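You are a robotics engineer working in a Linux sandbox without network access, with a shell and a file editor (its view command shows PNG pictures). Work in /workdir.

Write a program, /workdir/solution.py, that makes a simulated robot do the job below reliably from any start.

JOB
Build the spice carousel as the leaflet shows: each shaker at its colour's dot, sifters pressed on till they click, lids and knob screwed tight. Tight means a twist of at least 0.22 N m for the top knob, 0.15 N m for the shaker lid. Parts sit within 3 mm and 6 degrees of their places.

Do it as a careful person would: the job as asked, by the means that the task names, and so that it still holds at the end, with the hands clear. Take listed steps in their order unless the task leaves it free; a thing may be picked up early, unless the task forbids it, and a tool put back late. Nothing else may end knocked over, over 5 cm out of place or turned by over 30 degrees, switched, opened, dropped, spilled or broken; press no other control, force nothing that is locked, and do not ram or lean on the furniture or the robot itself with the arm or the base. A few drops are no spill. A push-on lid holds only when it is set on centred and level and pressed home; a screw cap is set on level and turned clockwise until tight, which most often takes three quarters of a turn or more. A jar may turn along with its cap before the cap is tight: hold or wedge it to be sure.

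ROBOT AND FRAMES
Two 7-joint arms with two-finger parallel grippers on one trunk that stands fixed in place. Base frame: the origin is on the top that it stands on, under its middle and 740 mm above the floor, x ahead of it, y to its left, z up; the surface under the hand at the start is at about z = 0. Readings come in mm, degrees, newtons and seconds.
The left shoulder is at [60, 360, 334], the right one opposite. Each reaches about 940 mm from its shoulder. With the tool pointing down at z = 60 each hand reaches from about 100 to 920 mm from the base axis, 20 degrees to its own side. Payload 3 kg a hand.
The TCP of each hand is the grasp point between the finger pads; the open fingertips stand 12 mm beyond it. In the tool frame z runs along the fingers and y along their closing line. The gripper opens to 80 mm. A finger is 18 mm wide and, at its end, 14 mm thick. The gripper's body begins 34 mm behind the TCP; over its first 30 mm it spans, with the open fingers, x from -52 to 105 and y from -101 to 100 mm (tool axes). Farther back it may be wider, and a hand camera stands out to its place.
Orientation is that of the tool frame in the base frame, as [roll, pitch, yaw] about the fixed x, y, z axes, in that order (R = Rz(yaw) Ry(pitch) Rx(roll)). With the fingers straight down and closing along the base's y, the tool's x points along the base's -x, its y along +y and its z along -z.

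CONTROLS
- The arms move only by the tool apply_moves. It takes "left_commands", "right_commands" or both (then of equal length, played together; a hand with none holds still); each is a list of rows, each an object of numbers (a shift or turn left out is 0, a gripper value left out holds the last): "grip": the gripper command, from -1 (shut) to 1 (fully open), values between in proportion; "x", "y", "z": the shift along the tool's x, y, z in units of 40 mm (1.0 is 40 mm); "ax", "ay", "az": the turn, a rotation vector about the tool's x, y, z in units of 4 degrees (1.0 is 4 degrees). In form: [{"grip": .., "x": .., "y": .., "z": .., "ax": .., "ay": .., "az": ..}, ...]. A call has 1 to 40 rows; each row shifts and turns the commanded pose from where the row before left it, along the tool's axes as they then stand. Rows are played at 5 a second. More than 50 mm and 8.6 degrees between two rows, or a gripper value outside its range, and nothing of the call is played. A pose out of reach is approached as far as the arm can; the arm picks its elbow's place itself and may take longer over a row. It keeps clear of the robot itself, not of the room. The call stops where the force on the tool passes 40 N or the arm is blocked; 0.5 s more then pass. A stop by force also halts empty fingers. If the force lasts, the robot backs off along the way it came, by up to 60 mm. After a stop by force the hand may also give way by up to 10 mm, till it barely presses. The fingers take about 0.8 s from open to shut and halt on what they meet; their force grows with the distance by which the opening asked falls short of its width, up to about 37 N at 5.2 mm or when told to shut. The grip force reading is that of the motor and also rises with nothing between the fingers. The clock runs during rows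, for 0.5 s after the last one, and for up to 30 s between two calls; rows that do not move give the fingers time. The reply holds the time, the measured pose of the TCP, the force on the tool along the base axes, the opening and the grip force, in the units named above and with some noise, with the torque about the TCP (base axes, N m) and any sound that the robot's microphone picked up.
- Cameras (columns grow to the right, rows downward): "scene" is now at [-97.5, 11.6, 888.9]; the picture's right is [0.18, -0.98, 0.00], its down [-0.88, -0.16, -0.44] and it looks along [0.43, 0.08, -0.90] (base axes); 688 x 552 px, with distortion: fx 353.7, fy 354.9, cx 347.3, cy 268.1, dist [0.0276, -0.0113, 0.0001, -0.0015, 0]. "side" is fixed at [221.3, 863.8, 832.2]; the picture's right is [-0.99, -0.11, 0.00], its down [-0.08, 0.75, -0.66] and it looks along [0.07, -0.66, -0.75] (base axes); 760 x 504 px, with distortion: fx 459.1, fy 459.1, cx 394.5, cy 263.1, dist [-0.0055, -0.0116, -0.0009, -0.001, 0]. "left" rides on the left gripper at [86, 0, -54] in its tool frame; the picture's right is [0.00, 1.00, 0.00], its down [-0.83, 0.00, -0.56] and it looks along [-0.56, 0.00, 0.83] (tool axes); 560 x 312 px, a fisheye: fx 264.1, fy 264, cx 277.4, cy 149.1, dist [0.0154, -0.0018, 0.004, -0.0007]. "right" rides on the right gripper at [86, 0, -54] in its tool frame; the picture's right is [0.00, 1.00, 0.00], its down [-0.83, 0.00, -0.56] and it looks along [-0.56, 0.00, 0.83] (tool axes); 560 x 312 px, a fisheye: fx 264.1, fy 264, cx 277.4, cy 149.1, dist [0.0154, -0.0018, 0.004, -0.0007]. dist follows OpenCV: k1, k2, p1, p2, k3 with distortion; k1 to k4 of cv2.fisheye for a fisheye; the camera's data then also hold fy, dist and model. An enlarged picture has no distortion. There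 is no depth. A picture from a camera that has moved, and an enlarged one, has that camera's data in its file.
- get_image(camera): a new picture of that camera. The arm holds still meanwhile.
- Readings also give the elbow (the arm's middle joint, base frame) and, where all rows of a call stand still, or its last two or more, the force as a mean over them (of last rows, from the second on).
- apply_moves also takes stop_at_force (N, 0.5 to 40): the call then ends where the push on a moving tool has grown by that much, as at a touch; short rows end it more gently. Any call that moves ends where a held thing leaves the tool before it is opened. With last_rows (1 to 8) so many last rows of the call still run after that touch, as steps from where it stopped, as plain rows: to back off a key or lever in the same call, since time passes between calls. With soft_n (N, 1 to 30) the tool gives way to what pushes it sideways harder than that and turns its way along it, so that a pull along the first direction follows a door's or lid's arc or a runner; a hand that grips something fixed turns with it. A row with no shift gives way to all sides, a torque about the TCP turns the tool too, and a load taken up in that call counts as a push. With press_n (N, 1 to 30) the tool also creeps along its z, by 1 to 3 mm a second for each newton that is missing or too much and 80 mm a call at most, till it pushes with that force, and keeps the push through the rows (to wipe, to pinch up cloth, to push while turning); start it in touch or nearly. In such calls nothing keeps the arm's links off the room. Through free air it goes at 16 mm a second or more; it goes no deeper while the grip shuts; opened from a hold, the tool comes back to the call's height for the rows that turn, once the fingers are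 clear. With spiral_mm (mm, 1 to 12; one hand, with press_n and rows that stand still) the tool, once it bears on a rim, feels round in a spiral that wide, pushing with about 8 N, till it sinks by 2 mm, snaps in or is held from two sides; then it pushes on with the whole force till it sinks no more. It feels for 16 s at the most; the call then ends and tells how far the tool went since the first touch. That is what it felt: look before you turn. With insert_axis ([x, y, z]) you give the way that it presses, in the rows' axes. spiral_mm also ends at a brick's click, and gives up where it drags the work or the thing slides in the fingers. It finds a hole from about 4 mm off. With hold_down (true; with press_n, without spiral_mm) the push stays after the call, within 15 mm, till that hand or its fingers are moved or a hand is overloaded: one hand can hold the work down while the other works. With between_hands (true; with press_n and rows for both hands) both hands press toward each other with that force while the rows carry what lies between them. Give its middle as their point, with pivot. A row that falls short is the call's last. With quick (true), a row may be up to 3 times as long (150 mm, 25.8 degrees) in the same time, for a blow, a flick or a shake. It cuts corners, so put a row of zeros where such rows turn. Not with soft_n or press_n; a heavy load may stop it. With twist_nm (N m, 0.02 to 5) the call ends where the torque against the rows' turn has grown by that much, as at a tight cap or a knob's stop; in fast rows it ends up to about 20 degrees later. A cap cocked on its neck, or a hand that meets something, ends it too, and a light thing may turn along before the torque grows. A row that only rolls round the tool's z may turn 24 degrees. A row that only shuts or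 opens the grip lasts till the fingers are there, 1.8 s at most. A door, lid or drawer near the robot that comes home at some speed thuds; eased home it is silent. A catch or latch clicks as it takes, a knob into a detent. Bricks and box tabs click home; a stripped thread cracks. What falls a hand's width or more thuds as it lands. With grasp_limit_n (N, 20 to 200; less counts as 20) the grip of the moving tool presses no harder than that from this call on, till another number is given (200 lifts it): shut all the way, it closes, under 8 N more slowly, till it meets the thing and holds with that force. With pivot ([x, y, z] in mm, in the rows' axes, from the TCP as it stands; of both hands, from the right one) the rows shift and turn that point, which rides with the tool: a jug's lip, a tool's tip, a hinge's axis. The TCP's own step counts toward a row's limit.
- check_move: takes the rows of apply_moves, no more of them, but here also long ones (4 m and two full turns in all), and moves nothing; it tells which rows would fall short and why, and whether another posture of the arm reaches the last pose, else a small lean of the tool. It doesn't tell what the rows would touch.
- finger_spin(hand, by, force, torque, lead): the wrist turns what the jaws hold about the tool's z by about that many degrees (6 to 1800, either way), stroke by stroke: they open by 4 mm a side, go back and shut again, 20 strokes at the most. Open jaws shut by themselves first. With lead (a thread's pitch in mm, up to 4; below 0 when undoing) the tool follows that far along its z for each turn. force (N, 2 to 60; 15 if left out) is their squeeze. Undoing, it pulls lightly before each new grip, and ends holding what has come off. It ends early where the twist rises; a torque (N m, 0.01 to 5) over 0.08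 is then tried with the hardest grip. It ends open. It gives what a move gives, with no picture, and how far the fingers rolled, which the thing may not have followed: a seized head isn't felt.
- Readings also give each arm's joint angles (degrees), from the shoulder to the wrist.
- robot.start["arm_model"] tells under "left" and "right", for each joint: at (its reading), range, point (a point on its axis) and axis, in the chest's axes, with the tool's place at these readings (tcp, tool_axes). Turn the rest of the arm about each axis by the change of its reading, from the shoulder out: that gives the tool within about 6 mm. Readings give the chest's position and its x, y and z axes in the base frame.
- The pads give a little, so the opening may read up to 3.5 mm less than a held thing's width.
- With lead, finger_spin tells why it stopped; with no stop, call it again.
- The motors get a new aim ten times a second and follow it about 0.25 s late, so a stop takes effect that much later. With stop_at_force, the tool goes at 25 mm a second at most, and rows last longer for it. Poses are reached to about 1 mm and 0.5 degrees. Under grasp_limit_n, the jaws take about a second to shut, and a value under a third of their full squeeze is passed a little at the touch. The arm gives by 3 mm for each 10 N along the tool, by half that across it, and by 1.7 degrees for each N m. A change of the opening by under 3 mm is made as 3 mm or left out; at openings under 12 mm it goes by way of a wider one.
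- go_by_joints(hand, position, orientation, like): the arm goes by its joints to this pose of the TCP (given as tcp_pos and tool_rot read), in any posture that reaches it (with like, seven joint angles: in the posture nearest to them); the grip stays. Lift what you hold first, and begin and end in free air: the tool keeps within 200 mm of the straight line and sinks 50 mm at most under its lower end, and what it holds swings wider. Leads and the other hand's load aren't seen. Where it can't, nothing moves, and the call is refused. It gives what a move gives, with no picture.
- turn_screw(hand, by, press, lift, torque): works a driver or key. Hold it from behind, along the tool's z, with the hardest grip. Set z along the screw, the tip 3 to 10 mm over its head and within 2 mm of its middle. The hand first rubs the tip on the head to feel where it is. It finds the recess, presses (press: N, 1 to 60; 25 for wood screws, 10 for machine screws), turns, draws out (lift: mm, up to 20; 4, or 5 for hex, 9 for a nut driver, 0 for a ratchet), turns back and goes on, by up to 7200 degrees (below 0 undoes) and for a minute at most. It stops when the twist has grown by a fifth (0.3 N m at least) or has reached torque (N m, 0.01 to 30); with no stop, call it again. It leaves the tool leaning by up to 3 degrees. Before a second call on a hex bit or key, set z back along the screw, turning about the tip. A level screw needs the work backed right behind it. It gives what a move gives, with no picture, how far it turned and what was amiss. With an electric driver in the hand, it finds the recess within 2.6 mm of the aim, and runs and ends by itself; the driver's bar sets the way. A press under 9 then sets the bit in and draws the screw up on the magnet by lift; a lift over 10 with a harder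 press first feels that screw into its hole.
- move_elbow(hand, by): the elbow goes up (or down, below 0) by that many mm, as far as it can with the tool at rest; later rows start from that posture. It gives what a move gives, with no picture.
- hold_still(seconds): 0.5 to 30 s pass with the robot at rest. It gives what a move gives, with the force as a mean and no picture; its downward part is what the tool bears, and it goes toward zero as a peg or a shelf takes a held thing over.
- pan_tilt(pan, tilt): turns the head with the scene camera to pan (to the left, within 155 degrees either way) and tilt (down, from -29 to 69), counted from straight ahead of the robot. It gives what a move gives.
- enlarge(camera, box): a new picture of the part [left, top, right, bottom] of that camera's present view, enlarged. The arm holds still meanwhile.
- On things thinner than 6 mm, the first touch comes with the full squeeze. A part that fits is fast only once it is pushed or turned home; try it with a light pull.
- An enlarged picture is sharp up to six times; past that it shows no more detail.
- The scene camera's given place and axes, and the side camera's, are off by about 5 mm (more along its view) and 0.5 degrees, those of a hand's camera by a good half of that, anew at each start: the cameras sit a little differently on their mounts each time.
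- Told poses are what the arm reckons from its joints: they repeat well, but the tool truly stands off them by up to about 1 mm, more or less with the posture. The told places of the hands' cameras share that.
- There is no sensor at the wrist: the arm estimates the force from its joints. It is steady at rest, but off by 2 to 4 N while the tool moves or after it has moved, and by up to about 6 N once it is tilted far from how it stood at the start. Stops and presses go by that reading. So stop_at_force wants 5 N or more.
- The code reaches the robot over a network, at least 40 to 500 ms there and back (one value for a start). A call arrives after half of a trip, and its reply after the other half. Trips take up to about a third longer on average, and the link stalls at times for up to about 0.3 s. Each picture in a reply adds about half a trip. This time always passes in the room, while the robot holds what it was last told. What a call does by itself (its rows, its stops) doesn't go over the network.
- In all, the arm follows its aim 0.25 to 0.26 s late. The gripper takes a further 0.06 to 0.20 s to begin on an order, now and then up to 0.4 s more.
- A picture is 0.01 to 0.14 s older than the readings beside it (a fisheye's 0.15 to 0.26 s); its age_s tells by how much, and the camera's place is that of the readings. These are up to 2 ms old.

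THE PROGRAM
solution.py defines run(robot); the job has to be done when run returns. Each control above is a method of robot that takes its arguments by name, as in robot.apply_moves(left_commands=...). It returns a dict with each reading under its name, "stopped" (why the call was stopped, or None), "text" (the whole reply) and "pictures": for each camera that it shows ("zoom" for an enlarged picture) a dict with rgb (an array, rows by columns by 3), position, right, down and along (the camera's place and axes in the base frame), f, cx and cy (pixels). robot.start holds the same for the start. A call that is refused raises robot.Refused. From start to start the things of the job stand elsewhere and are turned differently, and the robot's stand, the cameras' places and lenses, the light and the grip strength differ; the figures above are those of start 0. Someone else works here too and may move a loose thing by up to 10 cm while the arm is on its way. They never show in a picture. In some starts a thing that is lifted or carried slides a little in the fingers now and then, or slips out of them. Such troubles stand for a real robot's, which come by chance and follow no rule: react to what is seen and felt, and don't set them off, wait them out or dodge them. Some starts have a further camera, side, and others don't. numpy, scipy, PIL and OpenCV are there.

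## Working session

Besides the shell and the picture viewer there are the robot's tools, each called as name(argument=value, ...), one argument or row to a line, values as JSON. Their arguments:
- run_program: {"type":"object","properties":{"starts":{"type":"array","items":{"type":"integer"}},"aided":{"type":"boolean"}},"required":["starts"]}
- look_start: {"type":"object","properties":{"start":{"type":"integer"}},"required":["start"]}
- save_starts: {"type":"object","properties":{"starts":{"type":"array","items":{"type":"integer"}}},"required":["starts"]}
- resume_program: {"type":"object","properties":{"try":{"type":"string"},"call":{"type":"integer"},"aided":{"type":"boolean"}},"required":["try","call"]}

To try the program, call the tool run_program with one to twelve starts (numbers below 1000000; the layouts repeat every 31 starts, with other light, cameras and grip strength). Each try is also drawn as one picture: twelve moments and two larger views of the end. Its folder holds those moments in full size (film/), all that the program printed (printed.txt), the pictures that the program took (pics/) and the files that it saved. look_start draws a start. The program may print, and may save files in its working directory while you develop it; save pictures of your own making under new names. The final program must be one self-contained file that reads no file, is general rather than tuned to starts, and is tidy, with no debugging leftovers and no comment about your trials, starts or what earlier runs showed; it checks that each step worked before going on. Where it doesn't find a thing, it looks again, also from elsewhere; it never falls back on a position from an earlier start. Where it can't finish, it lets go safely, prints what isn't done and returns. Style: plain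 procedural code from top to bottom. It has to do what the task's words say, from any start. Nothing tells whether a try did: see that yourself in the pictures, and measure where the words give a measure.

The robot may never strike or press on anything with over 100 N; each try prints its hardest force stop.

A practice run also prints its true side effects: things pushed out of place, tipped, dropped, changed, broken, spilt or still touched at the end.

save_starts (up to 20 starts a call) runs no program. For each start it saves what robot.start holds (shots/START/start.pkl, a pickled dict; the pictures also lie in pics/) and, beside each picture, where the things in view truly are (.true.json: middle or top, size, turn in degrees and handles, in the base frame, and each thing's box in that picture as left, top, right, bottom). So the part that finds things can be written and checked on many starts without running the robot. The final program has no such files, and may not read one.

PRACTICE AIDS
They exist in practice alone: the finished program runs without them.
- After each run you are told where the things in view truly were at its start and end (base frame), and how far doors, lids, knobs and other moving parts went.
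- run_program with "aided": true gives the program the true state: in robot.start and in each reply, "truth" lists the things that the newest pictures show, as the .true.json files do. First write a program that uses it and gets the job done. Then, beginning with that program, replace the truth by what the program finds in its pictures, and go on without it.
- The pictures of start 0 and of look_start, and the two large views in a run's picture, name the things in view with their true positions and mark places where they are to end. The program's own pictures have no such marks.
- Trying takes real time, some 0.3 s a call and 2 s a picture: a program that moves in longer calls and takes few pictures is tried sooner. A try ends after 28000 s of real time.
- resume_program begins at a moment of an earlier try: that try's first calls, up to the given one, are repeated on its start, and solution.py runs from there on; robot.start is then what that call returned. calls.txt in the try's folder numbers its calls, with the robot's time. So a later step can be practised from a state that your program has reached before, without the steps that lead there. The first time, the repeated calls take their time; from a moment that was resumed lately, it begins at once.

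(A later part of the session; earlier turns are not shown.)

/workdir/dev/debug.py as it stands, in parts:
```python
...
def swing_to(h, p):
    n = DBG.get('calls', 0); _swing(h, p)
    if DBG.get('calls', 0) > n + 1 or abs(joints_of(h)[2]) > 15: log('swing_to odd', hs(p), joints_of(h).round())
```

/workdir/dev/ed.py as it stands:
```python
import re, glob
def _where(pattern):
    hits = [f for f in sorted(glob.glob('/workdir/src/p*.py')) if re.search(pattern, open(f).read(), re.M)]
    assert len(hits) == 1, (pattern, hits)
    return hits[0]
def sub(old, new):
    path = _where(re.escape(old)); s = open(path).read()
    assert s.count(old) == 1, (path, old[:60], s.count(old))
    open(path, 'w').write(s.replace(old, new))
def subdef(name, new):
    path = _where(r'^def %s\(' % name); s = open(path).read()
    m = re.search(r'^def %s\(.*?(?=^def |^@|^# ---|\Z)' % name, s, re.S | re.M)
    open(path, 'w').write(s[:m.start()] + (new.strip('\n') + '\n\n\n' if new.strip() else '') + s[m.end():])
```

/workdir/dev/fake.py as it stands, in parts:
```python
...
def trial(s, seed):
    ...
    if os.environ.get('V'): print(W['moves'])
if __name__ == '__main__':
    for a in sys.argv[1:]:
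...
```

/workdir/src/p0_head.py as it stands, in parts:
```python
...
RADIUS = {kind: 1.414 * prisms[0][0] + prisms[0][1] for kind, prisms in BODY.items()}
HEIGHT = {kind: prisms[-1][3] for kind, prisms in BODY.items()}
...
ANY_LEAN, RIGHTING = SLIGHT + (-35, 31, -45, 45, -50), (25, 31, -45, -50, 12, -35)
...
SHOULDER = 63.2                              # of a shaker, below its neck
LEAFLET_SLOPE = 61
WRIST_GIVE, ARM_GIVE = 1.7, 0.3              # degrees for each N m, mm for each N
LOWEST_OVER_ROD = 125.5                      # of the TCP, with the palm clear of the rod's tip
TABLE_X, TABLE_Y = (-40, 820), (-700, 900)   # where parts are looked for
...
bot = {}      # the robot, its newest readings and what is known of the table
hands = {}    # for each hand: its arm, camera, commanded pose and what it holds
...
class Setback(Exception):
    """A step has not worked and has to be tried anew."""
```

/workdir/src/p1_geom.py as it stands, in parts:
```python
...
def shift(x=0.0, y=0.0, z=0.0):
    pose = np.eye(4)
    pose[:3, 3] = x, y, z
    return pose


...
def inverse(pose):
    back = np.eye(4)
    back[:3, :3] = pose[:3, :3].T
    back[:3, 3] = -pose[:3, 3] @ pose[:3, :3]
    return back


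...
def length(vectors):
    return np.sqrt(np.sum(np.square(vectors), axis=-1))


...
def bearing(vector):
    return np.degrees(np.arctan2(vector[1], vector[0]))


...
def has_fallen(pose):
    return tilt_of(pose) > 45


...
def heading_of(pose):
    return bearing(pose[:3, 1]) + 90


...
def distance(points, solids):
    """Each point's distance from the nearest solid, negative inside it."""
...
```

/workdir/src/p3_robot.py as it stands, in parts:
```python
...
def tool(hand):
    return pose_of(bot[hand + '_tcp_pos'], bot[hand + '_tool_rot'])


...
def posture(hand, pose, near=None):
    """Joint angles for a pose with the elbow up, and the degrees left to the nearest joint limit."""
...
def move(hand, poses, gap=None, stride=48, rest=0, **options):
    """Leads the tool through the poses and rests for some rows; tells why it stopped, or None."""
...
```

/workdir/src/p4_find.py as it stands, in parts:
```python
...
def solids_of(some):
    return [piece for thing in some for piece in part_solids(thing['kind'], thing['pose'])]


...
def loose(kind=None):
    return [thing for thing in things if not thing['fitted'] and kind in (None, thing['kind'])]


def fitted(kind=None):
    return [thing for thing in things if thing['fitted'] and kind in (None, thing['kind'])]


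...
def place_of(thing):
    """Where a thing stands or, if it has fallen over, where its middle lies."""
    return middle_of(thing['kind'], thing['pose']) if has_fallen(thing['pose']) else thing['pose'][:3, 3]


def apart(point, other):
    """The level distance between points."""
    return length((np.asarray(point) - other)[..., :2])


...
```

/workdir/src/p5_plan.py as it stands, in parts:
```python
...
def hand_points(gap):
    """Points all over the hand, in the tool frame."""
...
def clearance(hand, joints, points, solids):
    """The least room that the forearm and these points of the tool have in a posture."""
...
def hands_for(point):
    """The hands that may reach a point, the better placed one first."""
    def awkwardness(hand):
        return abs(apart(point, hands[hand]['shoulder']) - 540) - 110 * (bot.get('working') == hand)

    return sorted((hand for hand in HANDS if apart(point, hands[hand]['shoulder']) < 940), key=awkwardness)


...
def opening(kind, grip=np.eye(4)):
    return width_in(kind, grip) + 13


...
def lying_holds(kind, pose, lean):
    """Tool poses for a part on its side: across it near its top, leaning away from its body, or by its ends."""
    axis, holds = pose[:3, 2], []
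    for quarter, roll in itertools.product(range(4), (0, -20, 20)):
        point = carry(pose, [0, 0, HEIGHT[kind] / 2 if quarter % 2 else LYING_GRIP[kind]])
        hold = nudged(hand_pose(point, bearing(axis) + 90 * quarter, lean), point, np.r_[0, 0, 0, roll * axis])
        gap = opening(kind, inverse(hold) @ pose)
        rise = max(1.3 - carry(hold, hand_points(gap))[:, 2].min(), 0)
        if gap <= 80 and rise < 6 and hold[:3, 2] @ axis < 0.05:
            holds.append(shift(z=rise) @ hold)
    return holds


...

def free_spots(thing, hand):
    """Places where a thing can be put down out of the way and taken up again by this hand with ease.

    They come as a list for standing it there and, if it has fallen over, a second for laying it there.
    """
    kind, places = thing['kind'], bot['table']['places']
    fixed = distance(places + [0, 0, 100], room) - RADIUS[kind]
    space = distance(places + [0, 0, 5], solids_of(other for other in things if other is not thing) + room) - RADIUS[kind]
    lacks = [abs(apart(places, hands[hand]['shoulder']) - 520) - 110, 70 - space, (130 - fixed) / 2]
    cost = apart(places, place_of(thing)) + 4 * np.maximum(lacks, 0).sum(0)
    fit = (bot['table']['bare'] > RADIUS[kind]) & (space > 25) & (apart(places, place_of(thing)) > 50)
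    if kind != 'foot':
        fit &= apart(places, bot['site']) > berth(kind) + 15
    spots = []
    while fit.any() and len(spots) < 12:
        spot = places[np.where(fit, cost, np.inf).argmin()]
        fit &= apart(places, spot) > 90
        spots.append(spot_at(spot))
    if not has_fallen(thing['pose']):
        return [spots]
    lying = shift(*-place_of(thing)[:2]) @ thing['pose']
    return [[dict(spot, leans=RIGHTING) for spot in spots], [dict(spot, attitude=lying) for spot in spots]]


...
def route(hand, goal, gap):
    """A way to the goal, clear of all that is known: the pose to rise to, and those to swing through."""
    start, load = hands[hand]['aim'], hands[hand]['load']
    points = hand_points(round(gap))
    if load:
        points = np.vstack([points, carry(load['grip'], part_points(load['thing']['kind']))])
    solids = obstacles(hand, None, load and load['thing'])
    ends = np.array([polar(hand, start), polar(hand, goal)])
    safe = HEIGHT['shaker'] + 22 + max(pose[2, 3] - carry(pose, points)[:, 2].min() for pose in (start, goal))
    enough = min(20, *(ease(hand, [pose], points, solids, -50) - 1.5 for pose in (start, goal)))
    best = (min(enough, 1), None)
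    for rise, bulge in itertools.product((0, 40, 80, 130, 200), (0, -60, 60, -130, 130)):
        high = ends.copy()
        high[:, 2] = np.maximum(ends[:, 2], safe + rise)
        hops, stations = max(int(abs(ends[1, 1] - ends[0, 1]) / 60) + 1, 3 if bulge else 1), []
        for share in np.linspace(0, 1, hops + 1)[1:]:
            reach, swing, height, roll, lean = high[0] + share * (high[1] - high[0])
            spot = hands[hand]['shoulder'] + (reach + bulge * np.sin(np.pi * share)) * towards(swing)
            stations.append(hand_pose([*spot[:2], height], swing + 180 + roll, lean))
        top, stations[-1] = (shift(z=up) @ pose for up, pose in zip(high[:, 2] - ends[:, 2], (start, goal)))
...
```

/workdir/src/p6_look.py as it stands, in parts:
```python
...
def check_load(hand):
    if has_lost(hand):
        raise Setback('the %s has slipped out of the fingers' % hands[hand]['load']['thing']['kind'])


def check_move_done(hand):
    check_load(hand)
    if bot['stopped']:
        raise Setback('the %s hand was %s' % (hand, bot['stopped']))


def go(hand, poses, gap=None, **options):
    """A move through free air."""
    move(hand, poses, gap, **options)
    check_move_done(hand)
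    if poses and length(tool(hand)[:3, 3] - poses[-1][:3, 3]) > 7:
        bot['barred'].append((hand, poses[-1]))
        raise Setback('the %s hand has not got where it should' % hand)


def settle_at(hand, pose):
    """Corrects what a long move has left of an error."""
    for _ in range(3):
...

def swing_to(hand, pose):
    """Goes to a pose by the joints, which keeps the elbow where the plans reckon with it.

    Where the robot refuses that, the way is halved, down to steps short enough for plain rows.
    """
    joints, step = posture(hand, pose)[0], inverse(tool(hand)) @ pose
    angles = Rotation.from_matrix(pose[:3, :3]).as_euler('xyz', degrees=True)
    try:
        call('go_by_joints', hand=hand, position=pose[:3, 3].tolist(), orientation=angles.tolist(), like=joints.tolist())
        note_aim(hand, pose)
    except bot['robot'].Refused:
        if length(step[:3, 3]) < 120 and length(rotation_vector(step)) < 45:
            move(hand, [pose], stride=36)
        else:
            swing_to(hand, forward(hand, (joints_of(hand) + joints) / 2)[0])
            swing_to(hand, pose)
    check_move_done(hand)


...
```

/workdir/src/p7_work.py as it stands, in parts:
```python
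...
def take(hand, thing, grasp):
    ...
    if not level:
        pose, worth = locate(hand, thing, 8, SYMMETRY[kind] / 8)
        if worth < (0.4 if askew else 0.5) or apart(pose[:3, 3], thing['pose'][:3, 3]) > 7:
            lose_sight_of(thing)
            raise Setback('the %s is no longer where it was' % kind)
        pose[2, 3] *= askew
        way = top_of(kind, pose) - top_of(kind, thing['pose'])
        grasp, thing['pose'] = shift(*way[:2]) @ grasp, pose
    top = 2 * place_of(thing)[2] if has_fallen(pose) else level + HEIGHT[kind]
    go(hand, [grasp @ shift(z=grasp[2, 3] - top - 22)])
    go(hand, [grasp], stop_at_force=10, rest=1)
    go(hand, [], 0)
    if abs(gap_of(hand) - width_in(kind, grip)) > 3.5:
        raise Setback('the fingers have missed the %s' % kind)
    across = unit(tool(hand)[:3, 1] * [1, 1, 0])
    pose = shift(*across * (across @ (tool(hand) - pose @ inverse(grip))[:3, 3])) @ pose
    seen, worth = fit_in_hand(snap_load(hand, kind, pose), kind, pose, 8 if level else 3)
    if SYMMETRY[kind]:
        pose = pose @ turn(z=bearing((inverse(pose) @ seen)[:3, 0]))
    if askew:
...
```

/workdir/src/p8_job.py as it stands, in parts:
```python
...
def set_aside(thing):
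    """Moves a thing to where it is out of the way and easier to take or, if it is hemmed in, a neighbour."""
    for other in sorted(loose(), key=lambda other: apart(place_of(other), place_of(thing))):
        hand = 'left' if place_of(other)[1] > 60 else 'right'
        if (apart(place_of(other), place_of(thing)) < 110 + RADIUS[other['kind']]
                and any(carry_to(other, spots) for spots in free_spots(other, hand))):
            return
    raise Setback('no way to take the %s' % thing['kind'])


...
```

```bash
cd /workdir && cat > /tmp/e7.py <<'EOF'
exec(open('/workdir/dev/ed.py').read())
sub("def free_spots(thing, hand):", "def free_spots(thing, hand, shunned=None):")
sub('''    They come as a list for standing it there and, if it has fallen over, a second for laying it there.
''', '''    None is near the shunned thing. They come as a list for standing the thing there and, if it has
    fallen over, a second for laying it there.
''')
sub('''    if kind != 'foot':
        fit &=''', '''    if shunned and shunned is not thing:
        fit &= apart(places, place_of(shunned)) > ELBOW_ROOM + RADIUS[kind] + 15
    if kind != 'foot':
        fit &=''')
sub("< 110 + RADIUS[other['kind']]", "< ELBOW_ROOM + RADIUS[other['kind']]")
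sub("for spots in free_spots(other, hand))", "for spots in free_spots(other, hand, thing))")
sub("LEAFLET_SLOPE = 61\n", "LEAFLET_SLOPE = 61\nELBOW_ROOM = 115                             # round a part, within which others may hinder the hand\n")
EOF
python3 /tmp/e7.py; cat > /tmp/t6.py <<'EOF'
import os,sys
os.environ['F']=sys.argv[1]
src=open('/workdir/dev/fake.py').read().replace("if __name__ == '__main__':","if 0:")
exec(src)
def set_aside2(thing):
    if not has_fallen(thing['pose']): return _sa(thing)
    print('fallen',place_of(thing).round(),'top',round(bearing(thing['pose'][:3,2])),'rack',distance(place_of(thing)*[1,1,0]+[0,0,30],solids_of(fitted())).round(),'room',[round(float(distance(place_of(thing),[r]))) for r in room],file=sys.stderr)
    for lean in ANY_LEAN:
        for h in hands_for(place_of(thing)):
            out=[]
            for p in lying_holds(thing['kind'],thing['pose'],lean):
                pts=hand_points(opening(thing['kind'],inverse(p)@thing['pose']))
                j,sp=posture(h,p)
                out.append('h%.0f sp%.0f r%.0f f%.0f l%.0f'%(heading_of(p),sp,clearance(h,j,pts,room),clearance(h,j,pts,solids_of(fitted())),clearance(h,j,pts,solids_of(t for t in loose() if t is not thing))))
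            print(lean,h,out,file=sys.stderr)
    os._exit(0)
_sa=set_aside; set_aside=set_aside2
s,seed=map(int,sys.argv[2].split(':')); trial(s,seed)
EOF
(OMP_NUM_THREADS=1 timeout 400 python3 /tmp/t6.py sleeve 3:4 > /tmp/f1.txt 2>&1 & OMP_NUM_THREADS=1 timeout 400 python3 /tmp/t6.py sleeve 5:5 >/tmp/f2.txt 2>&1; wait); cut -c1-260 /tmp/f1.txt /tmp/f2.txt | grep -v "\[\]$"
```

```text
fallen [483. 318.  13.] top 137 rack 78.0 room [302, 943, 51, 530, 528, 508, 563, 317, 359, 688, 719]
0 left ['h137 sp22 r11 f-6 l47', 'h227 sp26 r-13 f10 l47', 'h227 sp-13 r-1 f-15 l29', 'h227 sp35 r-21 f40 l40', 'h-43 sp-11 r11 f-6 l47', 'h47 sp26 r-13 f26 l47', 'h47 sp32 r-1 f9 l40', 'h47 sp35 r-21 f29 l29']
0 right ['h137 sp-90 r8 f-5 l48', 'h227 sp-90 r-13 f10 l47', 'h227 sp16 r-1 f-15 l29', 'h227 sp-90 r12 f6 l48', 'h-43 sp-90 r8 f-5 l48', 'h47 sp-90 r-13 f21 l47', 'h47 sp16 r-1 f-15 l40', 'h47 sp-90 r10 f6 l39']
-12 left ['h227 sp31 r-20 f29 l43', 'h227 sp18 r-8 f-3 l45', 'h227 sp42 r-21 f27 l27', 'h-43 sp29 r21 f-8 l43', 'h47 sp30 r-6 f16 l43', 'h47 sp31 r5 f-4 l27', 'h47 sp29 r-17 f35 l45']
-12 right ['h227 sp-90 r2 f24 l49', 'h227 sp8 r-8 f-3 l45', 'h227 sp-90 r28 f-15 l41', 'h-43 sp-90 r21 f-7 l46', 'h47 sp11 r-5 f10 l44', 'h47 sp19 r5 f-11 l27', 'h47 sp-90 r-2 f17 l49']
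12 left ['h137 sp29 r21 f-8 l43', 'h227 sp2 r-6 f-9 l43', 'h227 sp4 r5 f-15 l6', 'h227 sp29 r-17 f23 l45', 'h47 sp31 r-20 f40 l43', 'h47 sp28 r-8 f20 l45', 'h47 sp42 r-21 f5 l5']
12 right ['h137 sp-90 r20 f-7 l46', 'h227 sp11 r-5 f-9 l44', 'h227 sp19 r5 f-15 l6', 'h227 sp-90 r-2 f25 l49', 'h47 sp-90 r2 f20 l49', 'h47 sp8 r-8 f20 l45', 'h47 sp-90 r21 f-15 l21']
-25 left ['h227 sp38 r-21 f35 l35', 'h227 sp28 r-16 f18 l46', 'h227 sp42 r-21 f12 l12', 'h-43 sp30 r30 f-8 l35', 'h47 sp32 r2 f4 l35', 'h47 sp30 r7 f-30 l11', 'h47 sp26 r-10 f22 l46']
-25 right ['h227 sp-90 r19 f-7 l46', 'h227 sp-90 r-0 f18 l50', 'h227 sp-90 r33 f-14 l33', 'h-43 sp-90 r33 f-12 l40', 'h47 sp18 r2 f-23 l35', 'h47 sp15 r7 f-30 l12', 'h47 sp5 r-10 f22 l46']
25 left ['h137 sp30 r19 f-8 l19', 'h227 sp-4 r2 f-14 l19', 'h227 sp26 r-10 f2 l46', 'h47 sp38 r-21 f19 l19', 'h47 sp28 r-16 f31 l46']
25 right ['h137 sp-90 r25 f-12 l25', 'h227 sp18 r2 f-23 l19', 'h227 sp5 r-10 f2 l46', 'h47 sp-90 r15 f-7 l32', 'h47 sp-90 r-0 f14 l50']
-35 left ['h227 sp44 r-21 f24 l24', 'h227 sp33 r-21 f34 l42', 'h227 sp39 r-21 f1 l1', 'h-43 sp28 r24 f-9 l24', 'h47 sp31 r6 f-5 l24', 'h47 sp29 r1 f-57 l1', 'h47 sp31 r-3 f13 l42']
-35 right ['h227 sp-90 r30 f-14 l39', 'h227 sp-90 r6 f16 l48', 'h227 sp-90 r30 f-15 l30', 'h-43 sp-90 r29 f-12 l29', 'h47 sp19 r6 f-5 l24', 'h47 sp14 r1 f-57 l1', 'h47 sp13 r-4 f-0 l42']
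31 left ['h137 sp29 r8 f-8 l8', 'h227 sp3 r5 f-15 l7', 'h227 sp6 r-6 f-8 l44', 'h47 sp42 r-21 f7 l7', 'h47 sp31 r-19 f38 l44']
31 right ['h137 sp-90 r14 f-15 l14', 'h227 sp19 r5 f-15 l7', 'h227 sp11 r-6 f-8 l44', 'h47 sp-90 r22 f-15 l23', 'h47 sp-90 r1 f19 l49']
-45 left ['h227 sp42 r-21 f12 l12', 'h227 sp38 r-21 f35 l35', 'h-43 sp25 r12 f-8 l12', 'h47 sp30 r7 f-30 l11', 'h47 sp32 r2 f4 l35']
-45 right ['h227 sp-90 r33 f-14 l33', 'h227 sp-90 r19 f-7 l46', 'h-43 sp-90 r19 f-15 l19', 'h47 sp15 r7 f-30 l12', 'h47 sp18 r2 f-23 l35']
45 left ['h227 sp-4 r2 f-14 l19', 'h47 sp38 r-21 f19 l19']
45 right ['h227 sp18 r2 f-23 l19', 'h47 sp-90 r15 f-7 l32']
-50 left ['h227 sp40 r-21 f5 l5', 'h227 sp41 r-21 f29 l29', 'h-43 sp24 r5 f-7 l5', 'h47 sp29 r5 f-45 l5', 'h47 sp31 r4 f-2 l29']
-50 right ['h227 sp-90 r31 f-15 l31', 'h227 sp-90 r26 f-15 l43', 'h-43 sp-90 r17 f-15 l17', 'h47 sp13 r5 f-45 l5', 'h47 sp19 r4 f-17 l29']
fallen [148. -35.  13.] top 177 rack 152.0 room [592, 510, 360, 103, 109, 105, 161, 291, 335, 225, 275]
0 left ['h177 sp21 r-15 f47 l26', 'h267 sp13 r-7 f47 l23', 'h267 sp22 r-1 f29 l18', 'h267 sp6 r-9 f40 l29', 'h-3 sp21 r-2 f47 l26', 'h87 sp22 r-7 f47 l23', 'h87 sp34 r-1 f40 l18', 'h87 sp6 r-9 f29 l24']
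0 right ['h177 sp10 r-15 f47 l26', 'h267 sp11 r-7 f47 l23', 'h267 sp-4 r-1 f29 l18', 'h267 sp22 r-9 f40 l29', 'h-3 sp10 r-2 f47 l26', 'h87 sp11 r-7 f47 l23', 'h87 sp-4 r-1 f40 l18', 'h87 sp22 r-9 f29 l24']
-12 left ['h267 sp18 r-8 f43 l27', 'h267 sp20 r-11 f45 l21', 'h267 sp8 r-11 f27 l17', 'h-3 sp26 r-2 f43 l27', 'h87 sp29 r-9 f43 l20', 'h87 sp43 r3 f27 l15', 'h87 sp20 r-8 f45 l26']
-12 right ['h267 sp17 r-8 f43 l27', 'h267 sp8 r-11 f45 l22', 'h267 sp31 r-11 f27 l17', 'h-3 sp18 r-2 f43 l27', 'h87 sp6 r-9 f44 l21', 'h87 sp-26 r-17 f27 l15', 'h87 sp15 r-7 f45 l26']
12 left ['h177 sp-15 r-16 f43 l27', 'h267 sp21 r-9 f43 l20', 'h267 sp23 r3 f6 l6', 'h267 sp20 r-8 f45 l26', 'h87 sp18 r-8 f43 l27', 'h87 sp26 r-11 f45 l21', 'h87 sp8 r-11 f6 l6']
12 right ['h177 sp1 r-16 f43 l27', 'h267 sp6 r-9 f44 l21', 'h267 sp-26 r-17 f6 l6', 'h267 sp15 r-7 f45 l26', 'h87 sp17 r-8 f43 l27', 'h87 sp8 r-11 f45 l22', 'h87 sp26 r-11 f5 l5']
-25 left ['h267 sp-2 r-10 f35 l25', 'h267 sp-8 r-7 f46 l25', 'h267 sp5 r-7 f12 l2', 'h-3 sp28 r-30 f35 l28', 'h87 sp38 r3 f35 l17', 'h87 sp40 r11 f12 l12', 'h87 sp25 r-10 f46 l22']
-25 right ['h267 sp26 r-10 f35 l25', 'h267 sp13 r-7 f46 l25', 'h267 sp41 r-8 f12 l2', 'h-3 sp19 r-30 f35 l28', 'h87 sp-13 r3 f35 l17', 'h87 sp-48 r-41 f12 l12', 'h87 sp9 r-10 f46 l22']
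25 left ['h177 sp1 r-30 f19 l19', 'h267 sp23 r3 f19 l17', 'h267 sp19 r-10 f46 l22', 'h87 sp-2 r-10 f19 l17', 'h87 sp23 r-7 f46 l25']
25 right ['h177 sp12 r-30 f19 l19', 'h267 sp-13 r3 f19 l17', 'h267 sp9 r-10 f46 l22', 'h87 sp25 r-10 f19 l17', 'h87 sp13 r-7 f46 l25']
-35 left ['h267 sp7 r-10 f24 l14', 'h267 sp14 r-9 f42 l28', 'h267 sp6 r-1 f-1 l-2', 'h-3 sp29 r-52 f24 l24', 'h87 sp44 r5 f24 l15', 'h87 sp36 r-4 f1 l1', 'h87 sp31 r-5 f42 l20']
-35 right ['h267 sp33 r-10 f24 l14', 'h267 sp19 r-9 f42 l28', 'h267 sp43 r-1 f-1 l-2', 'h-3 sp20 r-52 f24 l24', 'h87 sp-32 r-24 f24 l15', 'h87 sp-62 r-53 f1 l1', 'h87 sp5 r-4 f42 l20']
31 left ['h177 sp6 r-46 f8 l8', 'h267 sp23 r3 f8 l8', 'h267 sp21 r-10 f44 l21', 'h87 sp8 r-11 f7 l7', 'h87 sp18 r-9 f44 l27']
31 right ['h177 sp15 r-46 f7 l7', 'h267 sp-24 r-14 f8 l8', 'h267 sp7 r-9 f44 l21', 'h87 sp26 r-11 f7 l7', 'h87 sp17 r-9 f44 l27']
-45 left ['h267 sp5 r-7 f12 l2', 'h267 sp-2 r-10 f35 l25', 'h-3 sp31 r-44 f12 l12', 'h87 sp40 r11 f12 l12', 'h87 sp38 r3 f35 l17']
-45 right ['h267 sp41 r-8 f12 l2', 'h267 sp26 r-10 f35 l25', 'h-3 sp22 r-44 f12 l12', 'h87 sp-48 r-41 f12 l12', 'h87 sp-13 r3 f35 l17']
45 left ['h267 sp23 r3 f19 l17', 'h87 sp-2 r-10 f19 l17']
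45 right ['h267 sp-13 r3 f19 l17', 'h87 sp25 r-10 f19 l17']
-50 left ['h267 sp5 r-4 f3 l-5', 'h267 sp9 r-10 f29 l19', 'h-3 sp32 r-49 f5 l5', 'h87 sp38 r6 f6 l6', 'h87 sp42 r3 f29 l16']
-50 right ['h267 sp44 r-4 f3 l-4', 'h267 sp29 r-10 f29 l19', 'h-3 sp23 r-32 f5 l5', 'h87 sp-55 r-48 f5 l5', 'h87 sp-23 r-12 f29 l16']
```

```bash
cd /workdir && sed -i 's/itertools.product(range(4), (0, -20, 20))/itertools.product(range(4), (0, -10, 10, -20, 20))/' src/p5_plan.py && (F=sleeve V=1 OMP_NUM_THREADS=1 timeout 500 python3 dev/fake.py 3:4 5:5 > /tmp/f1.txt 2>&1 &  F=knob V=1 OMP_NUM_THREADS=1 timeout 500 python3 dev/fake.py 1:2 2:3 3:4 6:6 7:7 > /tmp/f2.txt 2>&1; wait); cut -c1-520 /tmp/f1.txt /tmp/f2.txt; ls runs/028_start9/state*; dev/mk 028_start7 321
```

```text
3 4  18s site [360. 180.] moves 5 strokes [] {'fallen True []': 1} []
['LYING sleeve left lean -0 roll -10 w 25', 'sleeve[483 318]>[460 460]', 'LYING sleeve left lean 25 roll 0 w 25', 'sleeve[460 460]>[500 500]', 'DOWN lean -65 J [-25.  23.   0. 152. 153.  60.   3.]']
5 5  47s site [320. 160.] moves 5 strokes [] {'fallen True []': 1} []
['LYING sleeve left lean -22 roll 0 w 60', 'sleeve[148 -34]>[200 -20]', 'LYING sleeve left lean 12 roll 0 w 25', 'sleeve[200 -19]>[160 -60]', 'DOWN lean -78 J [ 71.  57.   0.  85.  11. 115.   7.]']
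1 2  78s site [340. 200.] moves 3 strokes [] {'fallen True []': 1} []
['LYING knob left lean 31 roll -10 w 34', 'knob[482 640]>[520 680]', 'DOWN lean -59 J [-42.  69.   0.  58.  17. 110.  16.]']
2 3  74s site [260.  80.] moves 1 strokes [] {'no way to take the knob': 12, 'fallen False [array([453., 302.,  17.])]': 1} []
['shaker[381 204]>[580   0]']
3 4  51s site [360. 180.] moves 6 strokes [] {'fallen True []': 1} []
['shaker[380  -4]>[140  40]', 'LYING knob left lean 0 roll -10 w 34', 'knob[483  38]>[420 -20]', 'LYING knob right lean 31 roll 10 w 34', 'knob[420 -20]>[ 640 -360]', 'DOWN lean -59 J [-14.  55.   0.  87.  45.  84.  31.]']
6 6  36s site [340. 160.] moves 3 strokes [] {'fallen True []': 1} []
['LYING knob left lean 31 roll 10 w 34', 'knob[455 361]>[640 580]', 'DOWN lean -59 J [-35.  61.   0.  75.  45.  88.  35.]']
7 7  102s site [360. 160.] moves 5 strokes [] {'fallen True []': 1} []
['LYING knob right lean -0 roll 0 w 24', 'knob[326 340]>[ 500 -120]', 'LYING knob right lean 31 roll 0 w 34', 'knob[ 500 -120]>[ 660 -160]', 'DOWN lean -59 J [  21.   40.    0.  116. -149.   37.  -14.]']
runs/028_start9/state_c0000.pkl
runs/028_start9/state_c0016.pkl
runs/028_start9/state_c0049.pkl
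runs/028_start9/state_c0084.pkl
runs/028_start9/state_c0200.pkl
runs/028_start9/state_c0229.pkl
runs/028_start9/state_c0258.pkl
runs/028_start9/state_c0289.pkl
runs/028_start9/state_c0389.pkl
runs/028_start9/state_c0424.pkl
runs/028_start9/state_c0471.pkl
runs/028_start9/state_c0497.pkl
runs/028_start9/state_c0527.pkl
runs/028_start9/state_c2291.pkl
2154 lines
/workdir/runs/028_start7/state_c0321.pkl
```

```bash
cd /workdir && cat >> dev/debug.py <<'EOF'
STEPS = 999
_persist2 = persist
def persist(step, *a):
    global STEPS
    if step is advance:
        STEPS -= 1
        if STEPS < 0: return False
    return _persist2(step, *a)
EOF
cat >> dev/mk <<'EOF'
if [ -n "$3" ]; then sed -i "s#^STEPS = 999#STEPS = $3#" solution.py; fi
EOF
dev/mk 028_start7 321 1
```

```text
2162 lines
/workdir/runs/028_start7/state_c0321.pkl
```

resume_program(
  try="028_start7",
  call=321,
)

```text
start 7: the program ran to its end; ended at 759 s after 111 calls; force stops 24, the hardest at 128 N; side effects: none; picture: runs/029_start7/film.png
truly, at the start (base frame, mm): carousel foot middle [384.0, 213.0, 79.0], turned -13.0 degrees; glide ring middle [252.0, 328.0, 5.0], turned 173.0 degrees; jar rack middle [374.0, 570.0, 31.0], turned 100.0 degrees; handle sleeve middle [505.0, 255.0, 30.0], turned -64.0 degrees; cumin shaker middle [437.0, -153.0, 42.0], turned -93.0 degrees; chilli shaker middle [496.0, 96.0, 42.0], turned -90.0 degrees; garlic shaker middle [351.0, -270.0, 42.0], turned 69.0 degrees; oregano shaker middle [407.0, 77.0, 42.0], turned -104.0 degrees; paprika shaker middle [463.0, -61.0, 42.0], turned -73.0 degrees; top knob middle [460.0, 347.0, 12.0], turned -46.0 degrees; sifter middle [145.0, 142.0, 5.0], turned 148.0 degrees; shaker lid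 middle [246.0, 177.0, 12.0], turned -105.0 degrees; sifter middle [109.0, 66.0, 5.0], turned 9.0 degrees; shaker lid middle [224.0, 95.0, 12.0], turned -150.0 degrees; sifter middle [232.0, 13.0, 5.0], turned 76.0 degrees; shaker lid middle [354.0, 2.0, 12.0], turned -134.0 degrees
truly, at the end (base frame, mm): carousel foot middle [340.0, 179.0, 79.0], turned -13.0 degrees; glide ring middle [341.0, 179.0, 19.0], turned 172.0 degrees; jar rack middle [426.0, 577.0, 31.0], turned 104.0 degrees; handle sleeve middle [496.0, 189.0, 12.0], turned -12.0 degrees; cumin shaker middle [437.0, -153.0, 42.0], turned -93.0 degrees; chilli shaker middle [451.0, 401.0, 22.0], turned 98.0 degrees; garlic shaker middle [351.0, -270.0, 42.0], turned 69.0 degrees; oregano shaker middle [440.0, 19.0, 42.0], turned -92.0 degrees; paprika shaker middle [463.0, -61.0, 42.0], turned -73.0 degrees; top knob middle [458.0, 344.0, 12.0], turned -52.0 degrees; sifter middle [145.0, 142.0, 5.0], turned 148.0 degrees; shaker lid middle [340.0, -80.0, 12.0], turned -155.0 degrees; sifter middle [109.0, 66.0, 5.0], turned 9.0 degrees; shaker lid middle [179.0, -41.0, 12.0], turned 99.0 degrees; sifter middle [232.0, 13.0, 5.0], turned 76.0 degrees; shaker lid middle [300.0, 0.0, 12.0], turned -134.0 degrees
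t hand was stopped in row 6 (left hand): the force on the tool passed its limit at 104 N (the readings are from after the stop); the commanded pose is now the measured one
700 s: the left hand was stopped in row 7 (left hand): the force on the tool passed its limit at 95 N (the readings are from after the stop); the commanded pose is now the measured one
705 s: the left hand was stopped in row 6 (left hand): the force on the tool passed its limit at 108 N (the readings are from after the stop); the commanded pose is now the measured one
710 s: the left hand was stopped in row 6 (left hand): the force on the tool passed its limit at 114 N (the readings are from after the stop); the commanded pose is now the measured one
715 s: the left hand was stopped in row 7 (left hand): the force on the tool passed its limit at 84 N (the readings are from after the stop); the commanded pose is now the measured one
720 s: the left hand was stopped in row 6 (left hand): the force on the tool passed its limit at 114 N (the readings are from after the stop); the commanded pose is now the measured one
724 s: the left hand was stopped in row 6 (left hand): the force on the tool passed its limit at 100 N (the readings are from after the stop); the commanded pose is now the measured one
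729 s: the left hand was stopped in row 6 (left hand): the force on the tool passed its limit at 112 N (the readings are from after the stop); the commanded pose is now the measured one
736 s: the left hand was stopped in row 7 (left hand): the force on the tool passed its limit at 99 N (the readings are from after the stop); the commanded pose is now the measured one
740 s: the left hand was stopped in row 6 (left hand): the force on the tool passed its limit at 98 N (the readings are from after the stop); the commanded pose is now the measured one
745 s: the left hand was stopped in row 6 (left hand): the force on the tool passed its limit at 114 N (the readings are from after the stop); the commanded pose is now the measured one
750 s: the left hand was stopped in row 6 (left hand): the force on the tool passed its limit at 118 N (the readings are from after the stop); the commanded pose is now the measured one
755 s: the left hand was stopped in row 6 (left hand): the force on the tool passed its limit at 114 N (the readings are from after the stop); the commanded pose is now the measured one
not done: 1 x sleeve
not done: 1 x knob
not done: 5 x shaker
not done: 5 x sifter
not done: 5 x lid
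```

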